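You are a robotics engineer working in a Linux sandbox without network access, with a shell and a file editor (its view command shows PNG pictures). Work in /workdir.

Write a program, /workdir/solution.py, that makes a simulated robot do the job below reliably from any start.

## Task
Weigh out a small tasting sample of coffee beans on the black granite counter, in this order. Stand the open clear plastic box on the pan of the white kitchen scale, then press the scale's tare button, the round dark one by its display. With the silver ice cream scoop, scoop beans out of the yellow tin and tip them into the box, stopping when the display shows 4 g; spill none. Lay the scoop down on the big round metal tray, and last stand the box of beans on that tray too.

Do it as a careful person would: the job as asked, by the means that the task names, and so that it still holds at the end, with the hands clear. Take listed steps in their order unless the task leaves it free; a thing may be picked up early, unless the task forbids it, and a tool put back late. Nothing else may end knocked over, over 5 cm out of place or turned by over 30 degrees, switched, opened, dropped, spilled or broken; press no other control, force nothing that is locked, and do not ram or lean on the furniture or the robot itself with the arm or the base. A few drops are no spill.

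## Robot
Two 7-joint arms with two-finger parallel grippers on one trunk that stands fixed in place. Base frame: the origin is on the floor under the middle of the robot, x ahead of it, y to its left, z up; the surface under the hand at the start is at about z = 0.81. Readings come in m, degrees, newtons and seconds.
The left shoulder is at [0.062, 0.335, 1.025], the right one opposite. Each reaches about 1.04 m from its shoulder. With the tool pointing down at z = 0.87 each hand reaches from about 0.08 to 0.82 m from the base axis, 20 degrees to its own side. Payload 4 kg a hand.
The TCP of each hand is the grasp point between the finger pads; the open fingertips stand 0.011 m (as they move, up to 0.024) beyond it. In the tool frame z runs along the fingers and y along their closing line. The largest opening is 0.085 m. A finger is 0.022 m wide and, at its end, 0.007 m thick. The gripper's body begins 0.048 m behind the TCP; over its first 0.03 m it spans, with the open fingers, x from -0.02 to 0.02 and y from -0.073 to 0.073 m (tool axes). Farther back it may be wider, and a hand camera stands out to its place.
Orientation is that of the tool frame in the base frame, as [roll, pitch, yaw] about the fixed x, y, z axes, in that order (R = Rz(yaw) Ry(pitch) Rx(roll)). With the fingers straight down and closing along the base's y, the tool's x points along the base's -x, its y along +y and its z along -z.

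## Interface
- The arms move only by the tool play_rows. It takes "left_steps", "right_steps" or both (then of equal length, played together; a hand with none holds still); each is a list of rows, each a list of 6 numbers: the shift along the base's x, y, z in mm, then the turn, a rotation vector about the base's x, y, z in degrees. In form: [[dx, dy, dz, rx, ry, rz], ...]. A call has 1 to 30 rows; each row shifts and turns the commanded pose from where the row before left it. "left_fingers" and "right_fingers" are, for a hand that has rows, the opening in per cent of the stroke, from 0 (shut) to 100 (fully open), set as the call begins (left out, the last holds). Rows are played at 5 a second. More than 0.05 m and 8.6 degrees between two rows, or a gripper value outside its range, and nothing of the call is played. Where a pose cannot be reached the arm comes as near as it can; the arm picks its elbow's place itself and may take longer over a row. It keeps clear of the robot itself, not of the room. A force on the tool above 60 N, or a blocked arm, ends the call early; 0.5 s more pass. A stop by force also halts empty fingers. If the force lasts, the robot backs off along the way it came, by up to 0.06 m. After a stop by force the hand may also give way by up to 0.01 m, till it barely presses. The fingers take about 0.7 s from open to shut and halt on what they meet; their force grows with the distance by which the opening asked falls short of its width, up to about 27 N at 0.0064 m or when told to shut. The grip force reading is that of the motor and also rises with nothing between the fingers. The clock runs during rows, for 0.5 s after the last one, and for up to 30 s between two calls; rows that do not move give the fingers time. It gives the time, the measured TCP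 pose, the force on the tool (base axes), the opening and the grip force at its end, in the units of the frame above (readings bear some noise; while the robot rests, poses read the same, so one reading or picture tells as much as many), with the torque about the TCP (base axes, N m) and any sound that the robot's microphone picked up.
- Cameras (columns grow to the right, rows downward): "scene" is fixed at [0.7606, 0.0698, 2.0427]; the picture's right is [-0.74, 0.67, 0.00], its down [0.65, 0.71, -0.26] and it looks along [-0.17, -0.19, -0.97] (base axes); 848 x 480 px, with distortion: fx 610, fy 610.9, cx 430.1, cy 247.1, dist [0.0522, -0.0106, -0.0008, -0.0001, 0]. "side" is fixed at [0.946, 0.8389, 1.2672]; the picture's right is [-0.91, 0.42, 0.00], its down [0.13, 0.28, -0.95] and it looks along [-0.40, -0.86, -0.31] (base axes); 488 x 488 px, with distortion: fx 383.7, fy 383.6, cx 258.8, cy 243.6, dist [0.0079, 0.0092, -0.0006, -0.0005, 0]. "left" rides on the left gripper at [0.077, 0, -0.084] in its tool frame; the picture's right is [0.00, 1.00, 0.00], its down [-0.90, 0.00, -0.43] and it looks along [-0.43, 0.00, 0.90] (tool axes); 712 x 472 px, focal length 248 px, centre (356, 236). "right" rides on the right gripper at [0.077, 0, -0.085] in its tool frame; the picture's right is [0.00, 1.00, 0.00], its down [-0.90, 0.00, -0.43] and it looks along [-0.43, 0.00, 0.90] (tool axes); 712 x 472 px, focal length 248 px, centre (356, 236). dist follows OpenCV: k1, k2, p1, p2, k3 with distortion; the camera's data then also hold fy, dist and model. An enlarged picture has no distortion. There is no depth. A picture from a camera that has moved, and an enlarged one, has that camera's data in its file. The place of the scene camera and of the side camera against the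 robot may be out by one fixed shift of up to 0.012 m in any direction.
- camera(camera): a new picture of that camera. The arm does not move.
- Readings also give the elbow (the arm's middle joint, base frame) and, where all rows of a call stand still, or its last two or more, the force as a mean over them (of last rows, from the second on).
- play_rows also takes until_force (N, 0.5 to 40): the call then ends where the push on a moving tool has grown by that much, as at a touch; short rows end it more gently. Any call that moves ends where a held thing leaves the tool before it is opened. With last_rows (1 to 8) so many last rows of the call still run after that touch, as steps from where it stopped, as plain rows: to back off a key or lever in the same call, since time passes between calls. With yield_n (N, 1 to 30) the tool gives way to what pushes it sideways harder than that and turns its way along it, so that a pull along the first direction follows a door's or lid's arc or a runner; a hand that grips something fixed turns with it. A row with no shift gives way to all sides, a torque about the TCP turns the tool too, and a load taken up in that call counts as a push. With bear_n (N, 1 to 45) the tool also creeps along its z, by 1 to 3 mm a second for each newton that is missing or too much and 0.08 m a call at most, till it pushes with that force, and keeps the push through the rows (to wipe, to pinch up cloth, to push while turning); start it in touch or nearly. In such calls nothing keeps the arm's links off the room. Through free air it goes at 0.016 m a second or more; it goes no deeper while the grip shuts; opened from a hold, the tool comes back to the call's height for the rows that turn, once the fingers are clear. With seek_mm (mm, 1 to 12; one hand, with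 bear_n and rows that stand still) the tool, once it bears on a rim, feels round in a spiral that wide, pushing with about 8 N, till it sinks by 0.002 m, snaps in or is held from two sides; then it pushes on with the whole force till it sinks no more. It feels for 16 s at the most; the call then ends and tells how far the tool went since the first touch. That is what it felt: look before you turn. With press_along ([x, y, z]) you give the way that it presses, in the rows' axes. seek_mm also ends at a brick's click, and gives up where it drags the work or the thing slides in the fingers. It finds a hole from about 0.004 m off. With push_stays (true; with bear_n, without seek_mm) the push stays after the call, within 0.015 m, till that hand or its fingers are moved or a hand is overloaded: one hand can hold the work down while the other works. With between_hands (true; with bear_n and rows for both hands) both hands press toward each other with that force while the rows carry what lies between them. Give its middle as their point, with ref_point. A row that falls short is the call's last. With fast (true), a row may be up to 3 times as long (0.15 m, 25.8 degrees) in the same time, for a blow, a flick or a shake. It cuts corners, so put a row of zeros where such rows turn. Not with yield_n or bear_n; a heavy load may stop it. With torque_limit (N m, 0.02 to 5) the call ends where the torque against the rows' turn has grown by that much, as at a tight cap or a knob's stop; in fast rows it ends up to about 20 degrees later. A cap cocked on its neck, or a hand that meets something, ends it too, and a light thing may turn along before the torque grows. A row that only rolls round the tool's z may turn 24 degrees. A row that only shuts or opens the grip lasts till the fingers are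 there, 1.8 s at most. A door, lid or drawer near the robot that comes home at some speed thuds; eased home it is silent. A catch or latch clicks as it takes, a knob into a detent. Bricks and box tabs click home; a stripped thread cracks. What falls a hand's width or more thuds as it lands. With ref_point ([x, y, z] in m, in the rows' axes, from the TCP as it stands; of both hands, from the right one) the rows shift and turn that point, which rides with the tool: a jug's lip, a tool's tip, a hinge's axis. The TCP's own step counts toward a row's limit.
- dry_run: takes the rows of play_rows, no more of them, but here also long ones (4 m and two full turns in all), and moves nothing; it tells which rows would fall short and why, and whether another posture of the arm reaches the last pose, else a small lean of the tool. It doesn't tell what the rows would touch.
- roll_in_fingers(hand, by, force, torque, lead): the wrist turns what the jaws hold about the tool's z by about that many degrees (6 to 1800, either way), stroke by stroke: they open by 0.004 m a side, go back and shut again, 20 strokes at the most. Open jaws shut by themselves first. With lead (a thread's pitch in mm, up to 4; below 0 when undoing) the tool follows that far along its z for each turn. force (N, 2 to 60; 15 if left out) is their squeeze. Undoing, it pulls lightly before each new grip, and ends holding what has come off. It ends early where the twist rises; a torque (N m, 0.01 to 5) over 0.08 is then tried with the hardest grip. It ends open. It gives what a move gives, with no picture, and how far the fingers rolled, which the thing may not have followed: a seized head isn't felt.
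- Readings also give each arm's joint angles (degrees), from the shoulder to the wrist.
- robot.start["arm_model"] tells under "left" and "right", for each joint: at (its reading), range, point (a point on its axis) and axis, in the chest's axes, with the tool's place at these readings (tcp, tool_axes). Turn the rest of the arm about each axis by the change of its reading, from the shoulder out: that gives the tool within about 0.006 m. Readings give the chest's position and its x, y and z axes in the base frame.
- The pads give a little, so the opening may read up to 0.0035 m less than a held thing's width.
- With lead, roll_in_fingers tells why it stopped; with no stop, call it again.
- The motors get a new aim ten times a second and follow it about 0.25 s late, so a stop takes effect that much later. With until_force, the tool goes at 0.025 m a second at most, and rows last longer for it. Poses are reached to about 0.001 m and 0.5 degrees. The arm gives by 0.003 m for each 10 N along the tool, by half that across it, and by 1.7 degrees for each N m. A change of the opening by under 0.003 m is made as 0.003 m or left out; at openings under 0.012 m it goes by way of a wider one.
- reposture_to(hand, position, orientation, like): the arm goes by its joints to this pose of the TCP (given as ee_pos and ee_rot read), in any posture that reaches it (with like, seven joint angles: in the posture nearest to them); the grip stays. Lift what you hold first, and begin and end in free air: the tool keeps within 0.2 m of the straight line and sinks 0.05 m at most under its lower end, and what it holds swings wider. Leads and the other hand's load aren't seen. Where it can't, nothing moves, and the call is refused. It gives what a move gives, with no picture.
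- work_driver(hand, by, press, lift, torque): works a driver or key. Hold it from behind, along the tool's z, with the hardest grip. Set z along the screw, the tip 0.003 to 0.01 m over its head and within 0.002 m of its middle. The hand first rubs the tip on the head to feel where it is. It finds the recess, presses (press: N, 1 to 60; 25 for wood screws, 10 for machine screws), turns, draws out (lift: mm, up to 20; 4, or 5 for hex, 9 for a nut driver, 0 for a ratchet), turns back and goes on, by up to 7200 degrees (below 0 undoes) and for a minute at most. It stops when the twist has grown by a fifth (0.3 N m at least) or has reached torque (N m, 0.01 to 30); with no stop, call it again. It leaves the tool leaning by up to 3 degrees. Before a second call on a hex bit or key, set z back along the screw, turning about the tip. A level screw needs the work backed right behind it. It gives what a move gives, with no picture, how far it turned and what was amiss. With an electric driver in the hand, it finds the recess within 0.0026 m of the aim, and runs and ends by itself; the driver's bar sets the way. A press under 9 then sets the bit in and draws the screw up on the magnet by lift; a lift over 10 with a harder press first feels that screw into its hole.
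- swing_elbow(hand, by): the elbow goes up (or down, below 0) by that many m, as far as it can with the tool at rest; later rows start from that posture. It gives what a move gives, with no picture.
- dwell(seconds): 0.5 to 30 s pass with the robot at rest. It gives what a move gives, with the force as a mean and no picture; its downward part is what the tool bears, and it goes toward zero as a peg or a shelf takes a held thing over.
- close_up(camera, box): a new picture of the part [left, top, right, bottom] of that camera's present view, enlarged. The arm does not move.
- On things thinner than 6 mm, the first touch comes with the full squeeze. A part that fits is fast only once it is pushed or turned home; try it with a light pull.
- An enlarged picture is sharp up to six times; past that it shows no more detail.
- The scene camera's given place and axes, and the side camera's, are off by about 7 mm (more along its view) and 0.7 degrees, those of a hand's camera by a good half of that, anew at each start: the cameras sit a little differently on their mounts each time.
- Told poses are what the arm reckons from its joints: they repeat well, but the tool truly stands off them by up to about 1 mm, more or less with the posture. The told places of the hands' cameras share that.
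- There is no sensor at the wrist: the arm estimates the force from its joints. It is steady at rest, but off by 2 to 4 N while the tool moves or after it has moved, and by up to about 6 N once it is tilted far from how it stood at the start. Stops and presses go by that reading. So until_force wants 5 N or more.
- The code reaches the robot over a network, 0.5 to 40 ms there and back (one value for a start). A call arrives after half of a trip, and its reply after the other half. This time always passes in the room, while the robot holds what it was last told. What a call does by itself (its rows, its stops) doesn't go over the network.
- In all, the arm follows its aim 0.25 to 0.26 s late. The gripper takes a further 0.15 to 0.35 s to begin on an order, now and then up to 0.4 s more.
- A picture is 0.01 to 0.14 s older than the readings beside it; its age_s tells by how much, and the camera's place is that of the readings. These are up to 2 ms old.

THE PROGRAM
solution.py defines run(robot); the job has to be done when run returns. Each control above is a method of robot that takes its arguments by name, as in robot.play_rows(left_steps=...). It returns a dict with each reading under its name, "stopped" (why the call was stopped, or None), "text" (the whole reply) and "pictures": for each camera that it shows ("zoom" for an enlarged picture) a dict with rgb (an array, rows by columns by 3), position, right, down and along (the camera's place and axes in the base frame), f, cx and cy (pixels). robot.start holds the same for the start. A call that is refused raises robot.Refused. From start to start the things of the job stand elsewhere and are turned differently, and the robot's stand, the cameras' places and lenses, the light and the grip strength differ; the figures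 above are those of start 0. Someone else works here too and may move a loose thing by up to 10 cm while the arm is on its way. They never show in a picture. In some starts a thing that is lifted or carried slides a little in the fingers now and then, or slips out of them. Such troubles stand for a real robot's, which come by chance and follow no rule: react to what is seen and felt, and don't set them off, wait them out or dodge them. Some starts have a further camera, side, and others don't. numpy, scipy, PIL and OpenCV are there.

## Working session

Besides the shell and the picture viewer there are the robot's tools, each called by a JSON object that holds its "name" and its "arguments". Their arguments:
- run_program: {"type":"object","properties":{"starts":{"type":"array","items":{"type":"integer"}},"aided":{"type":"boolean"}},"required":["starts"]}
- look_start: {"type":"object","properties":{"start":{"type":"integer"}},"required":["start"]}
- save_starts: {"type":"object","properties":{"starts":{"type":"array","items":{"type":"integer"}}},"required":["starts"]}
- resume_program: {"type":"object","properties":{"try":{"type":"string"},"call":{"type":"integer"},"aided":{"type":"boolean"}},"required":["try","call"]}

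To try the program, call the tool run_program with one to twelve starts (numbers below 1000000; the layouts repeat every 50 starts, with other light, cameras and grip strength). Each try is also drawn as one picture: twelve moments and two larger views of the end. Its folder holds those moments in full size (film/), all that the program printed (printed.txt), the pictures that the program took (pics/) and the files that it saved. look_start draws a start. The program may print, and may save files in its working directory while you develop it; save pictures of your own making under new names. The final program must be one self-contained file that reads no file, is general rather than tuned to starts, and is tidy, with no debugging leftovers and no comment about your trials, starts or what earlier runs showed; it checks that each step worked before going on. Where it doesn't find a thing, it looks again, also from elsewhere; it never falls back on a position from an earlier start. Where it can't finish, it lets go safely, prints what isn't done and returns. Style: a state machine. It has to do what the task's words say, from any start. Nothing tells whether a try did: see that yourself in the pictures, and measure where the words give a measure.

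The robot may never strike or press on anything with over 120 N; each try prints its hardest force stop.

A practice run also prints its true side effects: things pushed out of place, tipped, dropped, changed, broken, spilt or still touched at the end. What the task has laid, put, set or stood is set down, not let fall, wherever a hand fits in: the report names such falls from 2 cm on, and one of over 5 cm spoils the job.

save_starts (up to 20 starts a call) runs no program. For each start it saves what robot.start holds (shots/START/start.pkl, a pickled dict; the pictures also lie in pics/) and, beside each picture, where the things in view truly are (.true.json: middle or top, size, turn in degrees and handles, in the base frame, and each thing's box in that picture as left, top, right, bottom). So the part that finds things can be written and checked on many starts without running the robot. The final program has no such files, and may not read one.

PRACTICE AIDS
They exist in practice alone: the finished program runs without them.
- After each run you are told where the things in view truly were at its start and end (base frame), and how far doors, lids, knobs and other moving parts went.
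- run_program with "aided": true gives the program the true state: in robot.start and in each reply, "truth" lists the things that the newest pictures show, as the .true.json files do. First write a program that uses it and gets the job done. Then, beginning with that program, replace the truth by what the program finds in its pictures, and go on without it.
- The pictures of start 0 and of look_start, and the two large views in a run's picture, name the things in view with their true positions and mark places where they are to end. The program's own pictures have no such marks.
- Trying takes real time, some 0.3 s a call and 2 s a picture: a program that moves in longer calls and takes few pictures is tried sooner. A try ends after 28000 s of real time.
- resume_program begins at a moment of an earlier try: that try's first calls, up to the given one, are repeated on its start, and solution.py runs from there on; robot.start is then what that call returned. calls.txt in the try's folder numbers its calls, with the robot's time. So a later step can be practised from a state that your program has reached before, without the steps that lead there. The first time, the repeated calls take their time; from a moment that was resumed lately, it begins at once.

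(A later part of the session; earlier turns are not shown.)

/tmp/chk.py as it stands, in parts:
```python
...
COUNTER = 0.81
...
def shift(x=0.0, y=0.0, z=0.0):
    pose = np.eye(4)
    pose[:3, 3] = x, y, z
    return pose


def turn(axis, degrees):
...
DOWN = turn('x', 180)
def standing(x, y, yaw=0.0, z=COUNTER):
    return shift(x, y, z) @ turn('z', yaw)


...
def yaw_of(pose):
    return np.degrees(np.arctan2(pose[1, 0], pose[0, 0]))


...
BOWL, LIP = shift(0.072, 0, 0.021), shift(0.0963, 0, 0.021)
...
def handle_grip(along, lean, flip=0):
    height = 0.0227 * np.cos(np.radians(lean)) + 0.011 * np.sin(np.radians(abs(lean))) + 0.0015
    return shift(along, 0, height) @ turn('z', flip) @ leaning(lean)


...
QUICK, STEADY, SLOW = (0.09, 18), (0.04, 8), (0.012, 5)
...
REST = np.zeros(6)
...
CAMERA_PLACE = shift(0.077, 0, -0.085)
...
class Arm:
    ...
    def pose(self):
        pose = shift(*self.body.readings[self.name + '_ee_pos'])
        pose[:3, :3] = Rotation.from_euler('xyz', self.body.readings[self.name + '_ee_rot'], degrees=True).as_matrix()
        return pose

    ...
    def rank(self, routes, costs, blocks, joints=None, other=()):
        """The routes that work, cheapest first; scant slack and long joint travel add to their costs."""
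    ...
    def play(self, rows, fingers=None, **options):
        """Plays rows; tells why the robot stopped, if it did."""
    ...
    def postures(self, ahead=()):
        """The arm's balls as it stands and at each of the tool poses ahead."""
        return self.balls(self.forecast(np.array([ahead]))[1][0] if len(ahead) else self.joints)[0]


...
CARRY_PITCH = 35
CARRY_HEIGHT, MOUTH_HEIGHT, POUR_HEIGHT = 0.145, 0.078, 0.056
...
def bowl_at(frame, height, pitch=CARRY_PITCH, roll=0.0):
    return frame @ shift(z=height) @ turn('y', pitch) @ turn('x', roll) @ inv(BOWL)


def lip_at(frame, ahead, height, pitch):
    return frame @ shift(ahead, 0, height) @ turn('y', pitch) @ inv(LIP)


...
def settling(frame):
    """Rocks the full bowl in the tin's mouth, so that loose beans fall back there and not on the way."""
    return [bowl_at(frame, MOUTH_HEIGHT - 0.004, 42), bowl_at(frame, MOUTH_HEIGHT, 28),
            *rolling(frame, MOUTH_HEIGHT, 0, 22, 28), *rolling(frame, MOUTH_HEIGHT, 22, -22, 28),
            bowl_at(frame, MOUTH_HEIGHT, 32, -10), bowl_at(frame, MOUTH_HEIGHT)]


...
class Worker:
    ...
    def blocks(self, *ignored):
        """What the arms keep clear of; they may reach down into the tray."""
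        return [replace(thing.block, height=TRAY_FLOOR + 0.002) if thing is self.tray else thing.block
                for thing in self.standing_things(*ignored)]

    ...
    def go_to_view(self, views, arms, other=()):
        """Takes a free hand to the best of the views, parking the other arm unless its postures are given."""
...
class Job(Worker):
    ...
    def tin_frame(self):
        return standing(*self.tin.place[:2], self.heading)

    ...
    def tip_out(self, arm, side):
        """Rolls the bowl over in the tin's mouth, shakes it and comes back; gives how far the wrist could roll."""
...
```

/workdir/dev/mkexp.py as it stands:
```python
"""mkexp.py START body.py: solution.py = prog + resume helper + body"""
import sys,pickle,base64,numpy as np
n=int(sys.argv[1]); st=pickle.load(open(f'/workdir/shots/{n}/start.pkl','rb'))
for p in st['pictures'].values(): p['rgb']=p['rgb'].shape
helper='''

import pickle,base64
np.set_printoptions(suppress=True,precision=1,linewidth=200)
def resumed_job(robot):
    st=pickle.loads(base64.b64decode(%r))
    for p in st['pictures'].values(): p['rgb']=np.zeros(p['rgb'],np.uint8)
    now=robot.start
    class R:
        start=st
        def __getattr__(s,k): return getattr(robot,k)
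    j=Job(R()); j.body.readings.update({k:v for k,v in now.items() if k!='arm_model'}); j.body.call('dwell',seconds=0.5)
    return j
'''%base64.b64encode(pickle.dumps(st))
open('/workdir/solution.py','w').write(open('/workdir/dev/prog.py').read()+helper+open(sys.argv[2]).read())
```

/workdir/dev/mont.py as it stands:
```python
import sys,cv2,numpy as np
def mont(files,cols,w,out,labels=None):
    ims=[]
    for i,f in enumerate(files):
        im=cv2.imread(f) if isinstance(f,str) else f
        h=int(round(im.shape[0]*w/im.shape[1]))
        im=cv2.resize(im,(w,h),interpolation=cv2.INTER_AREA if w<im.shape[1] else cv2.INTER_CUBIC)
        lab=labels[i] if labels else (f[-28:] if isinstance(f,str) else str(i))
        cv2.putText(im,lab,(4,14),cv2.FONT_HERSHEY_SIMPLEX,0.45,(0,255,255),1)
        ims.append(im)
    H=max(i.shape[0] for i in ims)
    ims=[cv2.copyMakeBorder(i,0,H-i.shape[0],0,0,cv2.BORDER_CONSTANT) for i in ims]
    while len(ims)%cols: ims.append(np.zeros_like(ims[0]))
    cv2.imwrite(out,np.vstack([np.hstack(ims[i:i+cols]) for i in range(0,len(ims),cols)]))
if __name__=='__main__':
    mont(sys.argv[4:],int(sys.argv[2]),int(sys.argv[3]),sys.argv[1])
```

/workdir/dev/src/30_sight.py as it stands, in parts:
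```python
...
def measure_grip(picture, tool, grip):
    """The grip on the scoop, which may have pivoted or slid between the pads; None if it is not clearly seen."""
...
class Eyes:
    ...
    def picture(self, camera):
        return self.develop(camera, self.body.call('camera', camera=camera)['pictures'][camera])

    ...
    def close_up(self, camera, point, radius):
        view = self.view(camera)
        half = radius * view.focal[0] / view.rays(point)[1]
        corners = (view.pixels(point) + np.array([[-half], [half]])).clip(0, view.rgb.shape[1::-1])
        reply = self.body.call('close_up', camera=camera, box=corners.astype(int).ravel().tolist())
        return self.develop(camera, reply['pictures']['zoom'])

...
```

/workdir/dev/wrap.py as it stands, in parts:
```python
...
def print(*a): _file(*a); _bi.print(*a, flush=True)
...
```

{"name": "resume_program", "arguments": {"try": "024_start32", "call": 162}}

```text
start 32: the program ran to its end; ended at 315 s after 50 calls; force stops 0; side effects: ice cream scoop is still touched; picture: runs/027_start32/film.png
truly, at the start (base frame, m): food box middle [0.396, -0.157, 0.84], turned -88.0 degrees; kitchen scale pan top [0.588, -0.058, 0.828], turned -90.0 degrees; kitchen scale tare button middle [0.484, -0.113, 0.829], slid to -0.0 (shut 0.0, open 0.002); ice cream scoop middle [0.5, 0.333, 0.823], turned 107.0 degrees; coffee bean tin middle [0.7, 0.245, 0.852], turned -59.0 degrees; serving tray middle [0.842, -0.542, 0.819], turned 158.0 degrees; lid middle [0.43, -0.458, 0.818], turned -90.0 degrees; kitchen scale middle [0.57, -0.058, 0.819], turned -90.0 degrees
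truly, at the end (base frame, m): food box middle [0.599, -0.059, 0.858], turned -90.0 degrees; kitchen scale pan top [0.588, -0.058, 0.828], turned -90.0 degrees; kitchen scale tare button middle [0.484, -0.113, 0.829], slid to -0.0 (shut 0.0, open 0.002); ice cream scoop middle [0.565, 0.062, 1.009], turned -60.0 degrees; coffee bean tin middle [0.707, 0.236, 0.852], turned -60.0 degrees; serving tray middle [0.842, -0.542, 0.819], turned 158.0 degrees; kitchen scale middle [0.57, -0.058, 0.819], turned -90.0 degrees; lid middle [0.43, -0.458, 0.818], turned -90.0 degrees; enamel mug middle [0.75, 0.377, 0.848], turned -90.0 degrees
truly, parts that move: kitchen scale tare button slides from 0 (shut) to 2 (open) mm: -0 at the start, -0 to -0 on the way, -0 at the end
before 6 0.0269
None
vertical 80 11 0.0269
None
side 80 7 0.0269
None
back 80 7 0.0269
nose down trouble the left hand ended 0.050 m and 24 degrees from its aim (None)
nose down 9 0.0269
None
nose up 7 0.0269
None
over 4 0.0269
None
over 4 0.0269
```

```bash
cd /workdir && python dev/mont.py /tmp/m.png 4 400 runs/027_start32/pics/*zoom.png && echo ok
```

```text
ok
```

View /tmp/m.png

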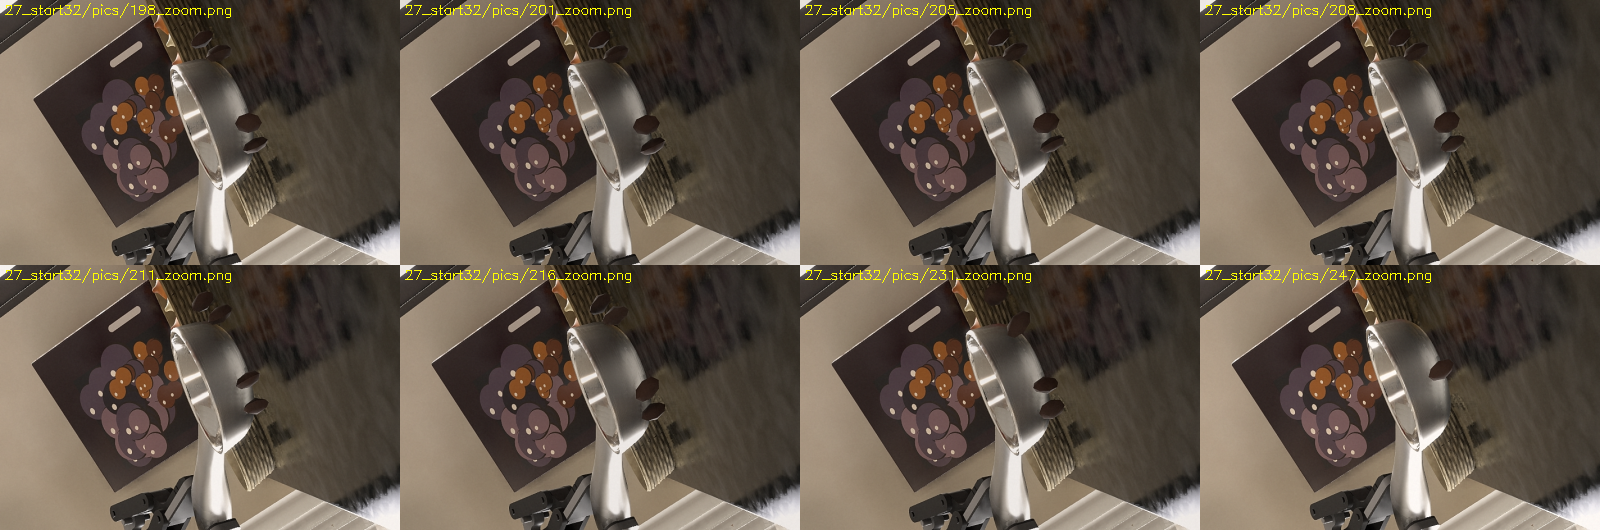

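```bash
cd /workdir && sed -n 60,170p runs/024_start32/calls.txt | cut -c1-150; ls dev; ls runs | tail -30
```

```text
60 117.6 s play_rows
61 117.6 s camera
62 120.2 s play_rows
63 120.2 s close_up
64 121.9 s play_rows
65 122.0 s close_up
66 123.4 s play_rows
67 123.5 s close_up
68 125.0 s play_rows
69 125.0 s close_up
70 126.5 s play_rows
71 126.5 s close_up
72 128.5 s play_rows
73 128.6 s close_up
74 129.9 s play_rows
75 129.9 s close_up
76 131.1 s play_rows
77 131.1 s close_up
78 133.1 s play_rows
79 133.1 s close_up
80 134.6 s play_rows
81 134.6 s close_up
82 136.2 s play_rows
83 136.2 s close_up
84 137.7 s play_rows
85 137.7 s close_up
86 139.3 s play_rows
87 139.3 s close_up
88 140.8 s play_rows
89 140.8 s close_up
90 142.4 s play_rows
91 142.4 s close_up
92 146.6 s play_rows
93 146.6 s close_up
94 148.1 s play_rows
95 151.6 s play_rows
96 151.7 s camera
97 155.0 s play_rows
98 155.1 s close_up
99 157.6 s play_rows
100 160.4 s play_rows
101 160.5 s close_up
102 165.5 s play_rows
103 166.8 s play_rows
104 166.8 s close_up
105 168.4 s play_rows
106 172.3 s play_rows
107 172.3 s camera
108 174.8 s play_rows
109 174.9 s close_up
110 176.8 s play_rows
111 176.8 s close_up
112 178.3 s play_rows
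113 178.4 s close_up
114 179.9 s play_rows
115 179.9 s close_up
116 181.4 s play_rows
117 181.5 s close_up
118 183.0 s play_rows
119 183.0 s close_up
120 184.6 s play_rows
121 184.6 s close_up
122 186.1 s play_rows
123 186.1 s close_up
124 187.7 s play_rows
125 187.7 s close_up
126 189.2 s play_rows
127 189.2 s close_up
128 190.8 s play_rows
129 190.8 s close_up
130 192.3 s play_rows
131 192.3 s close_up
132 193.9 s play_rows
133 193.9 s close_up
134 195.4 s play_rows
135 195.4 s close_up
136 197.0 s play_rows
137 197.0 s close_up
138 198.5 s play_rows
139 198.6 s close_up
140 200.3 s play_rows
141 200.3 s close_up
142 201.8 s play_rows
143 201.9 s close_up
144 203.1 s dwell
145 203.1 s close_up
146 204.3 s dwell
147 204.3 s close_up
148 207.1 s play_rows
149 207.1 s close_up
150 208.7 s play_rows
151 213.6 s play_rows
152 213.7 s camera
153 217.0 s play_rows
154 217.1 s close_up
155 221.6 s play_rows
156 222.9 s play_rows
157 227.3 s play_rows
158 231.8 s play_rows
159 233.2 s play_rows
160 237.6 s play_rows
161 237.6 s close_up
162 238.6 s play_rows
163 238.6 s close_up
164 239.9 s dwell
165 239.9 s close_up
166 241.1 s dwell
167 241.1 s close_up
168 241.2 s camera
169 242.6 s play_rows
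170 248.9 s play_rows
__pycache__
base.py
beans.py
build.py
count.py
ed.py
exp.py
fake.py
fake_rand.py
final.py
kin.py
lay.py
log.sh
mk.sh
mkdigits.py
mkexp.py
mont.py
pic.py
post.sh
prog.py
replay.py
sol_017.py
sol_020.py
sol_021.py
sol_022.py
sol_023.py
sol_024_clean.py
src
steps.py
summ.py
t_box.py
t_digits.py
t_faint.py
t_grip.py
t_grip2.py
t_grip3.py
t_grip4.py
t_grip5.py
t_grip6.py
t_hand.py
t_ik.py
t_ik2.py
t_read.py
t_scene.py
t_scene2.py
t_spot.py
wrap.py
x1.py
x2.py
zooms.py
022_start108
022_start116
022_start119
022_start122
022_start125
022_start129
023_start105
023_start107
023_start119
023_start122
023_start152
023_start156
023_start160
023_start161
023_start164
023_start165
023_start167
023_start177
024_start30
024_start31
024_start32
024_start33
024_start34
024_start35
024_start36
024_start37
024_start38
024_start39
026_start32
027_start32
```

```bash
cd /workdir && sed -n 38,60p runs/024_start32/calls.txt | cut -c1-150; cat runs/023_start105/printed.txt | cut -c1-160 | head -70
```

```text
38 72.3 s play_rows
39 72.3 s close_up
40 74.3 s dwell
41 74.3 s close_up
42 78.4 s play_rows
43 84.7 s play_rows
44 84.7 s camera
45 85.8 s play_rows
46 87.9 s play_rows
47 89.7 s play_rows
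48 91.1 s play_rows
49 97.8 s play_rows
50 97.8 s camera
51 101.2 s play_rows
52 101.2 s close_up
53 103.0 s play_rows
54 105.7 s play_rows
55 105.7 s close_up
56 110.7 s play_rows
57 112.0 s play_rows
58 112.1 s close_up
59 113.7 s play_rows
60 117.6 s play_rows
[0 0s] STATE survey cpu 0.4
[1 4s]   go left [ 280  710 1070] off 1.2 mm 0.1 w 85.3 q [-53  18  10  81  -3  82  33]
[2 8s]   go right [ 280 -710 1070] off 0.6 mm 0.1 w 85.3 q [-47  18  19  81  -6  82  36]
[3 8s]   spot scale fixed (0.562 0.101 -1) err [ -7.6 -11.9] yaw -0.5
[3 8s]   spot tray fixed (0.844 -0.267 0) err [-11.8 -15.4] yaw 0.0
[3 8s]   spot box fixed (0.469 -0.087 170) err [ -9.2 -11.2] yaw -0.9
[3 8s]   spot tin fixed (0.486 0.292 -0) err [ -4.9 -10.5] yaw 0.0
[3 8s]   spot scoop fixed (0.425 0.525 92) err [-3.8 -9.5] yaw -1.2
[3 8s]   spot lid fixed (0.418 -0.297 89) err [-11.6 -10.4] yaw -1.2
[3 8s]   spot mug fixed (0.750 0.555 0) 
[5 15s]   go left [ 530  157 1003] off 0.6 mm 0.3 w 85.3 q [ -1  27 -28  84   8  66  34]
[7 19s]   go left [ 507   69 1003] off 1.3 mm 0.2 w 85.3 q [ 32  28  -3  78   9  71 -68]
[9 22s]   go left [ 595   45 1003] off 0.7 mm 0.1 w 85.3 q [  34   51   16   35   -8  101 -144]
[11 28s]   go left [ 280  710 1070] off 0.7 mm 0.3 w 85.3 q [-39  18  30  82  -9  82  39]
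[12 31s]   go right [ 562   37 1003] off 0.3 mm 0.3 w 85.3 q [ 22  45 -27  52  13  81  48]
[14 35s]   go right [ 498  101 1003] off 0.5 mm 0.2 w 85.3 q [ 46  41  -2  56   8  78 -49]
[16 38s]   go right [ 562  102 1015] off 0.6 mm 0.1 w 85.3 q [  39   47    8   42  -16   85 -123]
[17 38s]   mount scene 1 [-2.1 -1.3  3.9] [0.32, -0.46, -0.48]
[17 38s]   mount right 3 [3.8 3.2 1.4] [0.02, 0.15, 0.07]
[17 38s]   mount left 3 [ 1.3 -1.3 -4.5] [0.19, 0.03, 0.21]
[17 38s]   mount side 0 [0. 0. 0.] [0.0, 0.0, 0.0]
[17 38s]   scale [ 0.3 -0.2] rms [0.11, 0.24, 0.24, 0.48, 0.37, 0.2, 0.42]
[18 43s]   go right [ 280 -710 1070] off 0.9 mm 0.4 w 85.3 q [-40  18  29  82  -9  82  39]
[19 43s]   spot tray fixed (0.855 -0.251 0) err [-0.7  0.6] yaw 0.0
[19 43s]   spot box fixed (0.479 -0.075 170) err [1.  1.1] yaw -0.6
[19 43s]   spot tin fixed (0.493 0.304 -0) err [1.8 0.8] yaw 0.0
[19 43s]   spot scoop fixed (0.430 0.537 92) err [1.3 2.3] yaw -0.8
[19 43s]   spot lid fixed (0.431 -0.284 90) err [0.7 3.1] yaw -0.3
[19 43s] STATE box_to_scale cpu 7.0
[20 48s]   go right [ 472 -116  913] off 0.8 mm 0.3 w 33.9 q [ 20  27  -6  99  -4  51 -32]
[21 48s]   spot box hand (0.479 -0.077 170) err [ 1.1 -0.7] yaw -0.6
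[22 50s]   feel right short 0.9 [0.0, 0.8, 1.6]
[23 52s]   fingers right 0 w 6.7
[24 52s]   go right [ 473 -118  897] off 1.1 mm 0.1 w 6.7 q [ 19  28  -6 101  -4  48 -30]
[25 57s]   go right [556 113 897] off 0.4 mm 0.1 w 6.7 q [  52   53   21   52  -13   72 -126]
[26 57s]   spot scale hand (0.571 0.112 -0) err [ 1.1 -1. ] yaw -0.1
[27 60s]   feel right short 0.9 [0.8, 0.4, 1.8]
[28 61s]   fingers right 40 w 33.9
[29 62s]   go right [556 113 927] off 1.3 mm 0.1 w 33.9 q [  52   52   21   50  -13   75 -126]
[30 62s]   display scene None
[31 64s]   go right [ 518  132 1004] off 1.0 mm 0.2 w 33.9 q [  49   48   18   42  -18   87 -127]
[32 64s]   spot scale hand (0.571 0.112 -0) err [ 1.  -0.8] yaw -0.1
[33 64s]   display hand 80
[33 64s] STATE tare cpu 9.3
[34 67s]   go right [485  57 905] off 1.0 mm 0.1 w 0.0 q [  55   44   25   71  -18   69 -150]
[35 67s]   spot scale hand (0.571 0.111 -0) err [ 1.1 -2.4] yaw -0.3
[36 68s]   go right [485  56 863] off 0.7 mm 0.3 w 0.0 q [  55   46   24   74  -20   64 -149]
[37 71s]   stopped stopped in row 9 (right hand): the force on the tool changed by as much as was asked; the 
[38 72s]   go right [485  56 905] off 1.2 mm 0.4 w 0.0 q [  55   44   25   71  -18   69 -150]
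[39 72s]   display scene None
[40 74s]   go right [ 529  128 1004] off 0.7 mm 0.4 w 0.0 q [  52   47   25   44  -21   85 -154]
[41 74s]   spot scale hand (0.571 0.112 -0) err [ 0.7 -0.7] yaw -0.2
[42 74s]   display hand 0
[42 74s] STATE fetch_tin cpu 11.4
[42 74s] STATE take_scoop cpu 11.6
[43 81s]   go right [ 280 -710 1070] off 0.5 mm 0.4 w 0.0 q [-30  21  44  82 -15  84  44]
[44 87s]   go left [432 482 885] off 0.8 mm 0.1 w 51.3 q [  18   35    8  117   54   56 -145]
[45 87s]   spot scoop hand (0.428 0.534 92) err [-0.9 -0.7] yaw -0.7
[46 90s]   feel left short 1.3 [1.3, -1.4, 1.0]
[47 91s]   fingers left 0 w 26.7
[47 91s] STATE dig cpu 12.3
[48 93s]   go left [430 480 959] off 0.4 mm 0.1 w 26.7 q [  17   25    7  114   49   65 -134]
[49 95s]   go left [ 421  232 1031] off 0.9 mm 0.1 w 26.7 q [ 17   7  -9 103  15  66 -77]
[50 95s]   spot tin hand (0.492 0.303 -0) err [0.6 0.3] yaw 0.0
[50 95s]   grip lean 52.9 [-53.4  -0.7  18.9] err [0.9 0.9 4.6]
[51 97s]   go left [ 419  229 1025] off 0.8 mm 0.2 w 26.7 q [ 20   7 -10 106  21  64 -84]
[52 100s]   feel left short 1.0 [1.6, -0.6, -0.2]
[53 100s]   spot tin hand (0.492 0.303 -0) err [0.6 0.1] yaw 0.0
[53 100s]   grip lean 52.2 [-54.1  -0.5  21.9] err [0.6 0.4 1.9]
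[54 102s]   go left [ 458  269 1000] off 0.7 mm 0.4 w 26.7 q [ -6  24  -8  88  -8  80 -44]
```

```bash
cd /workdir && cat > dev/x3base.py <<'EOF'
class X:
    def __init__(s,robot):
        s.j=j=resumed_job(robot); s.L,s.R=L,R=j.arms
        j.scale.pose=standing(0.57,-0.058,0); j.box.pose=standing(0.598,-0.058,90,COUNTER+0.018); j.tin.pose=standing(0.707,0.236); j.tray.pose=standing(0.842,-0.542)
        j.mug.pose=standing(0.75,0.38); j.lid.pose=standing(0.43,-0.458,90); j.scoop.pose=standing(0.5,0.33,0)
        L.holding=j.scoop; L.grip=handle_grip(-0.055,60); L.gripped_width=L.width; j.picking_grip=L.grip
        s.measure()
        j.heading=yaw_of(L.pose@inv(L.grip)); print('heading',j.heading, 1000*(L.pose@inv(L.grip)@BOWL)[:3,3])
        s.T=j.tin_frame()
        s.F=standing(0.6,0.0,-80)
        s.base=bowl_at(s.F,0.2,10)
        s.b=(s.base@BOWL@shift(z=-0.008))[:3,3]
        post=L.postures([bowl_at(s.T,CARRY_HEIGHT)@L.grip,s.base@L.grip])
        views=[(0,shift(*s.b)@turn('z',280)@turn('y',95)@turn('z',roll-280)@shift(z=0.17)@DOWN@turn('y',-5)@inv(CAMERA_PLACE)) for roll in range(0,360,15)]
        j.go_to_view(views,[R],post)
        s.n=0
    def measure(s):
        L=s.L
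        g=measure_grip(s.j.eyes.picture('left'),L.pose,L.grip)
        if g is not None: L.grip=g
    def go(s,poses,pace=STEADY,**k): s.L.go([p@s.L.grip for p in poses],pace,**k)
    def save(s,pic,name):
        import cv2
        s.n+=1
        cv2.imwrite(f'x_{s.n:02d}_{name}.png',np.ascontiguousarray(pic.rgb[...,::-1]).astype(np.uint8))
    def look(s,name):
        s.go([bowl_at(s.T,CARRY_HEIGHT)]); s.go([s.base],eased=True)
        s.save(s.j.eyes.close_up('right',s.b,0.042),name)
        s.go([bowl_at(s.T,CARRY_HEIGHT)],eased=True); s.go([bowl_at(s.T,MOUTH_HEIGHT)])
    def inside(s,name):
        L=s.L
        s.save(s.j.eyes.close_up('left',(L.pose@inv(L.grip)@BOWL)[:3,3],0.042),name)
    def settle(s):
        s.go(settling(s.T)); s.L.play([[0, 0, 20, 0, 0, 0], [0, 0, -20, 0, 0, 0]] * 2)
    def tip(s):
        for side in (1,-1): s.j.tip_out(s.L,side)
    def dig(s,keys,pace=SLOW):
        s.go([bowl_at(s.T, MOUTH_HEIGHT, p) for p in (47,58)]+[lip_at(s.T,*keys[0])])
        s.go([lip_at(s.T,*k) for k in keys[1:]],pace)
EOF
cat dev/x3base.py > dev/x3.py; cat >> dev/x3.py <<'EOF'
def run(robot):
    x=X(robot)
    x.look('start')
    V={'d30':0.03,'d27':0.027,'d24':0.024,'d22':0.022,'d20':0.02}
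    for name,d in V.items():
        x.dig([(0.008,0.05,68),(0.008, d, 68), (0.016, d, 62), (0.024, d, 56), (0.032, d, 52), (0.032, 0.052, 50)])
        x.settle(); x.inside(name); x.tip(); x.look(name)
EOF
python dev/mkexp.py 32 dev/x3.py; grep -n "class Picture" -A25 dev/src/30_sight.py | head -60
```

```text
28:class Picture:
29-    """A picture with its camera, whose frame has x to the right, y down and z along the view.
30-
31-    For a hand's camera, opening is the free width between the fingers.
32-    """
33-
34-    def __init__(self, data, opening=None, mount_error=np.eye(4)):
35-        self.rgb = np.asarray(data['rgb'], np.float32)
36-        self.told_pose = framed(data['position'], [data['right'], data['down'], data['along']])
37-        self.pose = self.told_pose @ mount_error
38-        self.focal = np.array([data['f'], data.get('fy', data['f'])])
39-        self.centre = np.array([data['cx'], data['cy']])
40-        self.distortion = data.get('dist')
41-        self.opening = opening
42-
43-    def rays(self, points):
44-        """Sideways offsets at unit depth, and depths."""
45-        local = (points - self.pose[:3, 3]) @ self.pose[:3, :3]
46-        depth = np.maximum(local[..., 2:], 0.001)
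47-        return local[..., :2] / depth, depth[..., 0]
48-
49-    def pixels(self, points):
50-        rays = self.rays(points)[0].clip(-3, 3)
51-        if self.distortion is not None:
52-            k1, k2, p1, p2, k3 = self.distortion
53-            x, y, square = rays[..., 0], rays[..., 1], (rays ** 2).sum(-1).clip(0, 2)
```

{"name": "resume_program", "arguments": {"try": "024_start32", "call": 51}}

```text
start 32: the program ran to its end; ended at 318 s after 88 calls; force stops 0; side effects: ice cream scoop is still touched; picture: runs/028_start32/film.png
truly, at the start (base frame, m): food box middle [0.396, -0.157, 0.84], turned -88.0 degrees; kitchen scale pan top [0.588, -0.058, 0.828], turned -90.0 degrees; kitchen scale tare button middle [0.484, -0.113, 0.829], slid to -0.0 (shut 0.0, open 0.002); ice cream scoop middle [0.5, 0.333, 0.823], turned 107.0 degrees; coffee bean tin middle [0.7, 0.245, 0.852], turned -59.0 degrees; serving tray middle [0.842, -0.542, 0.819], turned 158.0 degrees; lid middle [0.43, -0.458, 0.818], turned -90.0 degrees; kitchen scale middle [0.57, -0.058, 0.819], turned -90.0 degrees
truly, at the end (base frame, m): food box middle [0.599, -0.059, 0.858], turned -90.0 degrees; kitchen scale pan top [0.588, -0.058, 0.828], turned -90.0 degrees; ice cream scoop middle [0.675, 0.289, 0.922], turned -60.0 degrees; coffee bean tin middle [0.708, 0.233, 0.852], turned -57.0 degrees; serving tray middle [0.842, -0.542, 0.819], turned 158.0 degrees; enamel mug middle [0.75, 0.377, 0.848], turned -90.0 degrees; kitchen scale middle [0.57, -0.058, 0.819], turned -90.0 degrees; lid middle [0.43, -0.458, 0.818], turned -90.0 degrees
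truly, parts that move: kitchen scale tare button slides from 0 (shut) to 2 (open) mm: -0 at the start, -0 to 1.6 on the way, -0 at the end
heading -59.800000000093455 [701.9 243.4 891.4]
```

```bash
cd /workdir && ls runs/028_start32 && python dev/mont.py /tmp/m.png 4 400 runs/028_start32/x_*.png && echo ok
```

```text
calls.txt
film
film.png
pics
printed.txt
solution.py
x_01_start.png
x_02_d30.png
x_03_d30.png
x_04_d27.png
x_05_d27.png
x_06_d24.png
x_07_d24.png
x_08_d22.png
x_09_d22.png
x_10_d20.png
x_11_d20.png
ok
```

View /tmp/m.png

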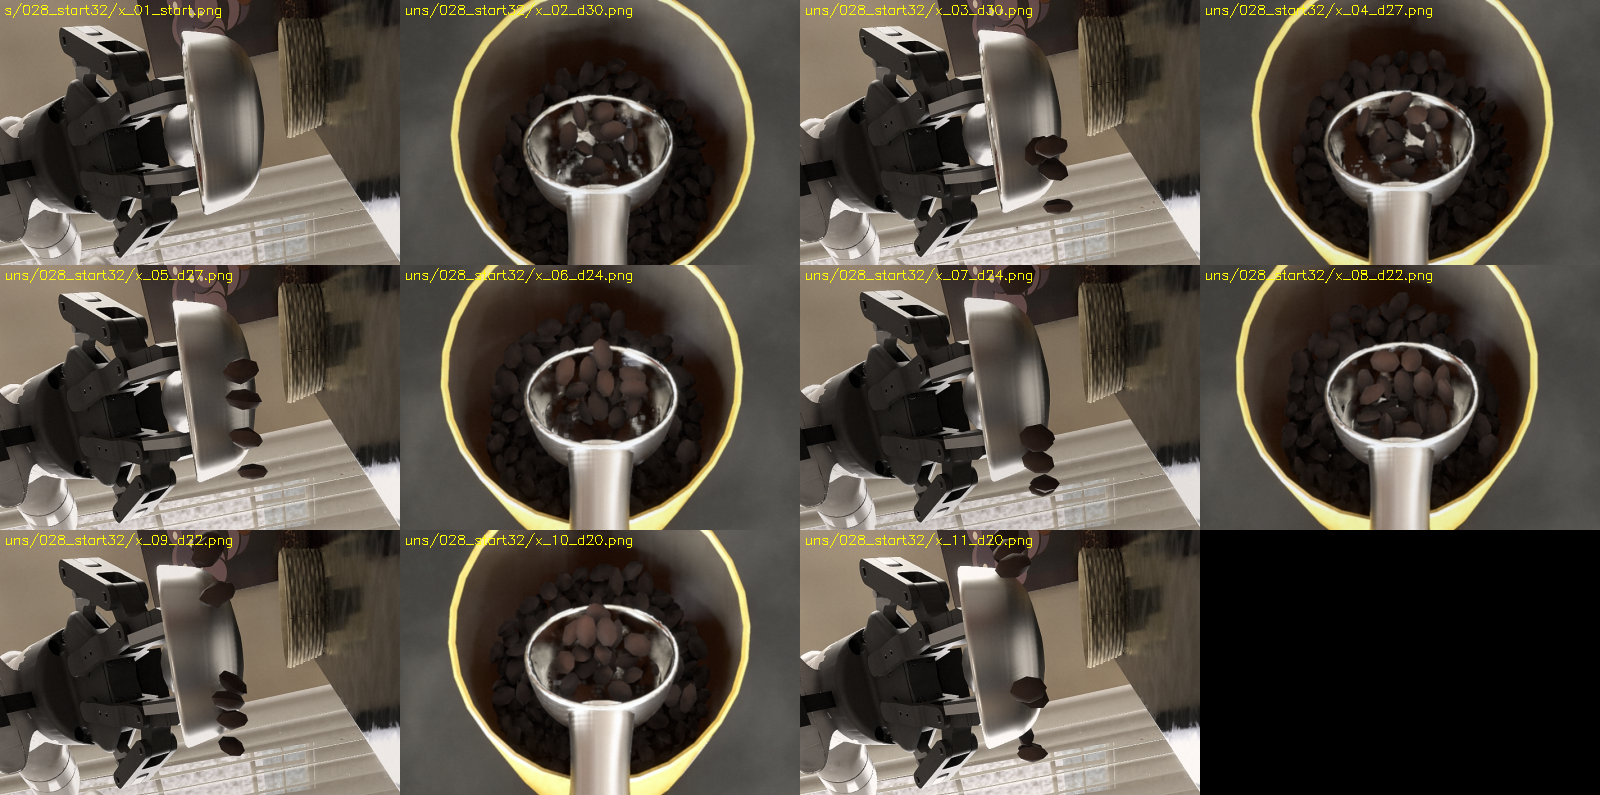

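```bash
cd /workdir && cat dev/x3base.py > dev/x4.py; cat >> dev/x4.py <<'EOF'
def run(robot):
    x=X(robot)
    def step(name,keys,tip=True):
        try:
            x.dig(keys)
            x.go([bowl_at(x.T,MOUTH_HEIGHT,50),bowl_at(x.T,MOUTH_HEIGHT)])
        except Trouble as e:
            print(name,e); x.go([bowl_at(x.T,MOUTH_HEIGHT)])
        if tip:
            x.inside(name); x.tip()
        x.look(name)
    for d in (0.032,0.026,0.02):
        step(f'plunge78_{d}',[(0.0,0.055,78),(0.0,d,78),(0.0,0.055,78)],False)
    step('arc78',[(-0.004,0.055,78),(-0.004,0.022,78),(0.008,0.023,78),(0.018,0.026,72),(0.026,0.031,64),(0.032,0.037,56),(0.035,0.044,50),(0.032,0.055,48)])
    step('arc78b',[(-0.004,0.055,78),(-0.004,0.018,78),(0.008,0.019,78),(0.018,0.022,72),(0.026,0.027,64),(0.032,0.033,56),(0.035,0.04,50),(0.032,0.055,48)])
EOF
python dev/mkexp.py 32 dev/x4.py
```

```text
(no output)
```

{"name": "resume_program", "arguments": {"try": "024_start32", "call": 51}}

```text
start 32: the program ran to its end; ended at 214 s after 62 calls; force stops 0; side effects: ice cream scoop is still touched; picture: runs/029_start32/film.png
truly, at the start (base frame, m): food box middle [0.396, -0.157, 0.84], turned -88.0 degrees; kitchen scale pan top [0.588, -0.058, 0.828], turned -90.0 degrees; kitchen scale tare button middle [0.484, -0.113, 0.829], slid to -0.0 (shut 0.0, open 0.002); ice cream scoop middle [0.5, 0.333, 0.823], turned 107.0 degrees; coffee bean tin middle [0.7, 0.245, 0.852], turned -59.0 degrees; serving tray middle [0.842, -0.542, 0.819], turned 158.0 degrees; lid middle [0.43, -0.458, 0.818], turned -90.0 degrees; kitchen scale middle [0.57, -0.058, 0.819], turned -90.0 degrees
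truly, at the end (base frame, m): food box middle [0.599, -0.059, 0.858], turned -90.0 degrees; kitchen scale pan top [0.588, -0.058, 0.828], turned -90.0 degrees; ice cream scoop middle [0.674, 0.291, 0.919], turned -60.0 degrees; coffee bean tin middle [0.7, 0.245, 0.852], turned -59.0 degrees; serving tray middle [0.842, -0.542, 0.819], turned 158.0 degrees; enamel mug middle [0.75, 0.377, 0.848], turned -90.0 degrees; kitchen scale middle [0.57, -0.058, 0.819], turned -90.0 degrees; lid middle [0.43, -0.458, 0.818], turned -90.0 degrees
truly, parts that move: kitchen scale tare button slides from 0 (shut) to 2 (open) mm: -0 at the start, -0 to -0 on the way, -0 at the end
heading -59.80000000000135 [701.8 243.5 891.7]
plunge78_0.032 the left hand ended 0.011 m and 6 degrees from its aim (None)
plunge78_0.026 the left hand ended 0.010 m and 5 degrees from its aim (None)
plunge78_0.02 the left hand ended 0.010 m and 6 degrees from its aim (None)
arc78 the left hand ended 0.008 m and 5 degrees from its aim (None)
arc78b the left hand ended 0.010 m and 5 degrees from its aim (None)
```

```bash
cd /workdir && cp dev/sol_024_clean.py solution.py; d=$(ls -d runs/* | tail -1); echo $d; python dev/mont.py /tmp/m.png 4 400 $d/x_*.png && echo ok
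```

```text
runs/029_start32
ok
```

View /tmp/m.png

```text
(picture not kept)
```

```bash
cd /workdir && cat dev/x3base.py > dev/x4.py; cat >> dev/x4.py <<'EOF'
def run(robot):
    x=X(robot)
    def step(name,keys,tip=True):
        try:
            x.dig(keys)
            x.go([bowl_at(x.T,MOUTH_HEIGHT,50),bowl_at(x.T,MOUTH_HEIGHT)])
        except Trouble as e:
            print(name,e); x.go([bowl_at(x.T,MOUTH_HEIGHT)])
        x.inside(name)
        if tip: x.tip()
        x.look(name)
    for d in (0.034,0.028,0.021):
        step(f'plunge_{d}',[(0.008,0.055,68),(0.008,d,68),(0.008,0.055,68)],False)
    step('arc',[(0.006,0.055,68),(0.006,0.02,68),(0.016,0.024,68),(0.026,0.029,64),(0.032,0.036,56),(0.035,0.044,50),(0.032,0.055,48)])
EOF
python dev/mkexp.py 32 dev/x4.py
```

```text
(no output)
```

{"name": "resume_program", "arguments": {"try": "024_start32", "call": 51}}

```text
start 32: the program ran to its end; ended at 181 s after 45 calls; force stops 0; side effects: ice cream scoop is still touched; picture: runs/030_start32/film.png
truly, at the start (base frame, m): food box middle [0.396, -0.157, 0.84], turned -88.0 degrees; kitchen scale pan top [0.588, -0.058, 0.828], turned -90.0 degrees; kitchen scale tare button middle [0.484, -0.113, 0.829], slid to -0.0 (shut 0.0, open 0.002); ice cream scoop middle [0.5, 0.333, 0.823], turned 107.0 degrees; coffee bean tin middle [0.7, 0.245, 0.852], turned -59.0 degrees; serving tray middle [0.842, -0.542, 0.819], turned 158.0 degrees; lid middle [0.43, -0.458, 0.818], turned -90.0 degrees; kitchen scale middle [0.57, -0.058, 0.819], turned -90.0 degrees
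truly, at the end (base frame, m): food box middle [0.599, -0.059, 0.858], turned -90.0 degrees; kitchen scale pan top [0.588, -0.058, 0.828], turned -90.0 degrees; ice cream scoop middle [0.674, 0.292, 0.919], turned -60.0 degrees; coffee bean tin middle [0.702, 0.242, 0.852], turned -60.0 degrees; serving tray middle [0.842, -0.542, 0.819], turned 158.0 degrees; enamel mug middle [0.75, 0.377, 0.848], turned -90.0 degrees; kitchen scale middle [0.57, -0.058, 0.819], turned -90.0 degrees; lid middle [0.43, -0.458, 0.818], turned -90.0 degrees
truly, parts that move: kitchen scale tare button slides from 0 (shut) to 2 (open) mm: -0 at the start, -0 to -0 on the way, -0 at the end
heading -59.79999999999205 [701.8 243.5 891.7]
```

```bash
cd /workdir && cp dev/sol_024_clean.py solution.py; d=$(ls -d runs/* | tail -1); echo $d; python dev/mont.py /tmp/m.png 4 400 $d/x_*.png && echo ok
```

```text
runs/030_start32
ok
```

View /tmp/m.png

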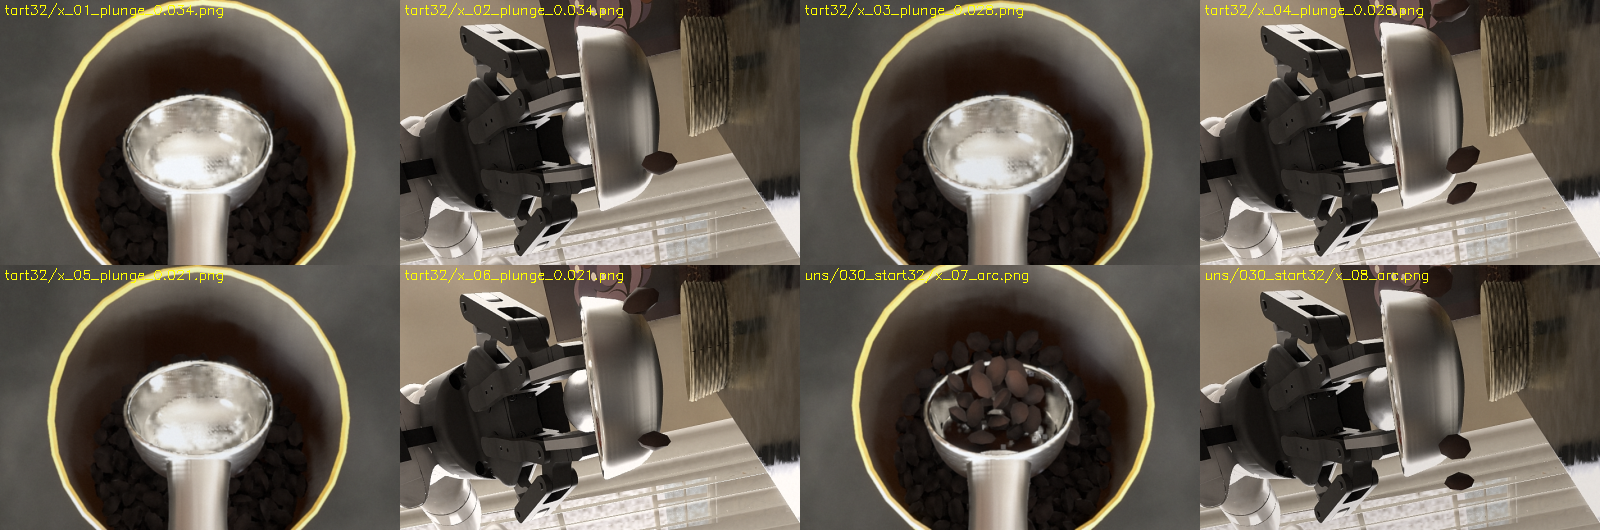

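```bash
cd /workdir && cat dev/x3base.py > dev/x5.py; cat >> dev/x5.py <<'EOF'
def run(robot):
    x=X(robot); L=x.L
    def over(pitch,roll,side,height,shakes):
        opts=list(range(-120,121,15))
        def route(by):
            keys=[*np.linspace((0,CARRY_PITCH,0),(by,pitch,0),5,endpoint=False),*np.linspace((by,pitch,0),(by,pitch,side*roll),13)]
            return [bowl_at(x.T@turn('z',y),height,p,r)@L.grip for y,p,r in keys]
        routes=np.array([route(by) for by in opts])
        ch=L.rank(routes,np.abs(opts)/300,x.j.blocks())
        if not ch: print('none',pitch,roll,side); return False
        r=list(routes[ch[0].index]); print('by',opts[ch[0].index],pitch,roll,side)
        try:
            L.go(r,QUICK)
            L.play([[0,0,30,0,0,0],[0,0,-30,0,0,0]]*shakes+[REST]*2,fast=True)
            L.go(r[-2::-1],QUICK)
        except Trouble as e:
            print(e); x.go([bowl_at(x.T,CARRY_HEIGHT)])
        x.go([bowl_at(x.T,MOUTH_HEIGHT)])
        return True
    def load(name):
        x.dig([(0.008,0.055,68),(0.008,0.022,68),(0.02,0.022,60),(0.012,0.055,60)])
        x.go([bowl_at(x.T,MOUTH_HEIGHT,50),bowl_at(x.T,MOUTH_HEIGHT)])
        x.look(name)
    load('loaded')
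    for pitch,roll,h in ((35,145,0.1),(35,180,0.11),(15,180,0.13)):
        for side in (1,-1):
            if over(pitch,roll,side,h,3): x.look(f'p{pitch}r{roll}s{side}')
EOF
python dev/mkexp.py 32 dev/x5.py
```

```text
(no output)
```

{"name": "resume_program", "arguments": {"try": "024_start32", "call": 51}}

```text
start 32: the program ran to its end; ended at 249 s after 66 calls; force stops 0; side effects: ice cream scoop is still touched; picture: runs/031_start32/film.png
truly, at the start (base frame, m): food box middle [0.396, -0.157, 0.84], turned -88.0 degrees; kitchen scale pan top [0.588, -0.058, 0.828], turned -90.0 degrees; kitchen scale tare button middle [0.484, -0.113, 0.829], slid to -0.0 (shut 0.0, open 0.002); ice cream scoop middle [0.5, 0.333, 0.823], turned 107.0 degrees; coffee bean tin middle [0.7, 0.245, 0.852], turned -59.0 degrees; serving tray middle [0.842, -0.542, 0.819], turned 158.0 degrees; lid middle [0.43, -0.458, 0.818], turned -90.0 degrees; kitchen scale middle [0.57, -0.058, 0.819], turned -90.0 degrees
truly, at the end (base frame, m): food box middle [0.599, -0.059, 0.858], turned -90.0 degrees; kitchen scale pan top [0.588, -0.058, 0.828], turned -90.0 degrees; ice cream scoop middle [0.675, 0.291, 0.919], turned -60.0 degrees; coffee bean tin middle [0.7, 0.245, 0.852], turned -59.0 degrees; serving tray middle [0.842, -0.542, 0.819], turned 158.0 degrees; enamel mug middle [0.75, 0.377, 0.848], turned -90.0 degrees; kitchen scale middle [0.57, -0.058, 0.819], turned -90.0 degrees; lid middle [0.43, -0.458, 0.818], turned -90.0 degrees
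truly, parts that move: kitchen scale tare button slides from 0 (shut) to 2 (open) mm: -0 at the start, -0 to -0 on the way, -0 at the end
heading -59.79999999999205 [701.8 243.5 891.7]
by 0 35 145 1
by 0 35 145 -1
by 0 35 180 1
by 0 35 180 -1
by 0 15 180 1
by 15 15 180 -1
```

```bash
cd /workdir && cp dev/sol_024_clean.py solution.py; d=$(ls -d runs/* | tail -1); echo $d; python dev/mont.py /tmp/m.png 4 400 $d/x_*.png && echo ok
```

```text
runs/031_start32
ok
```

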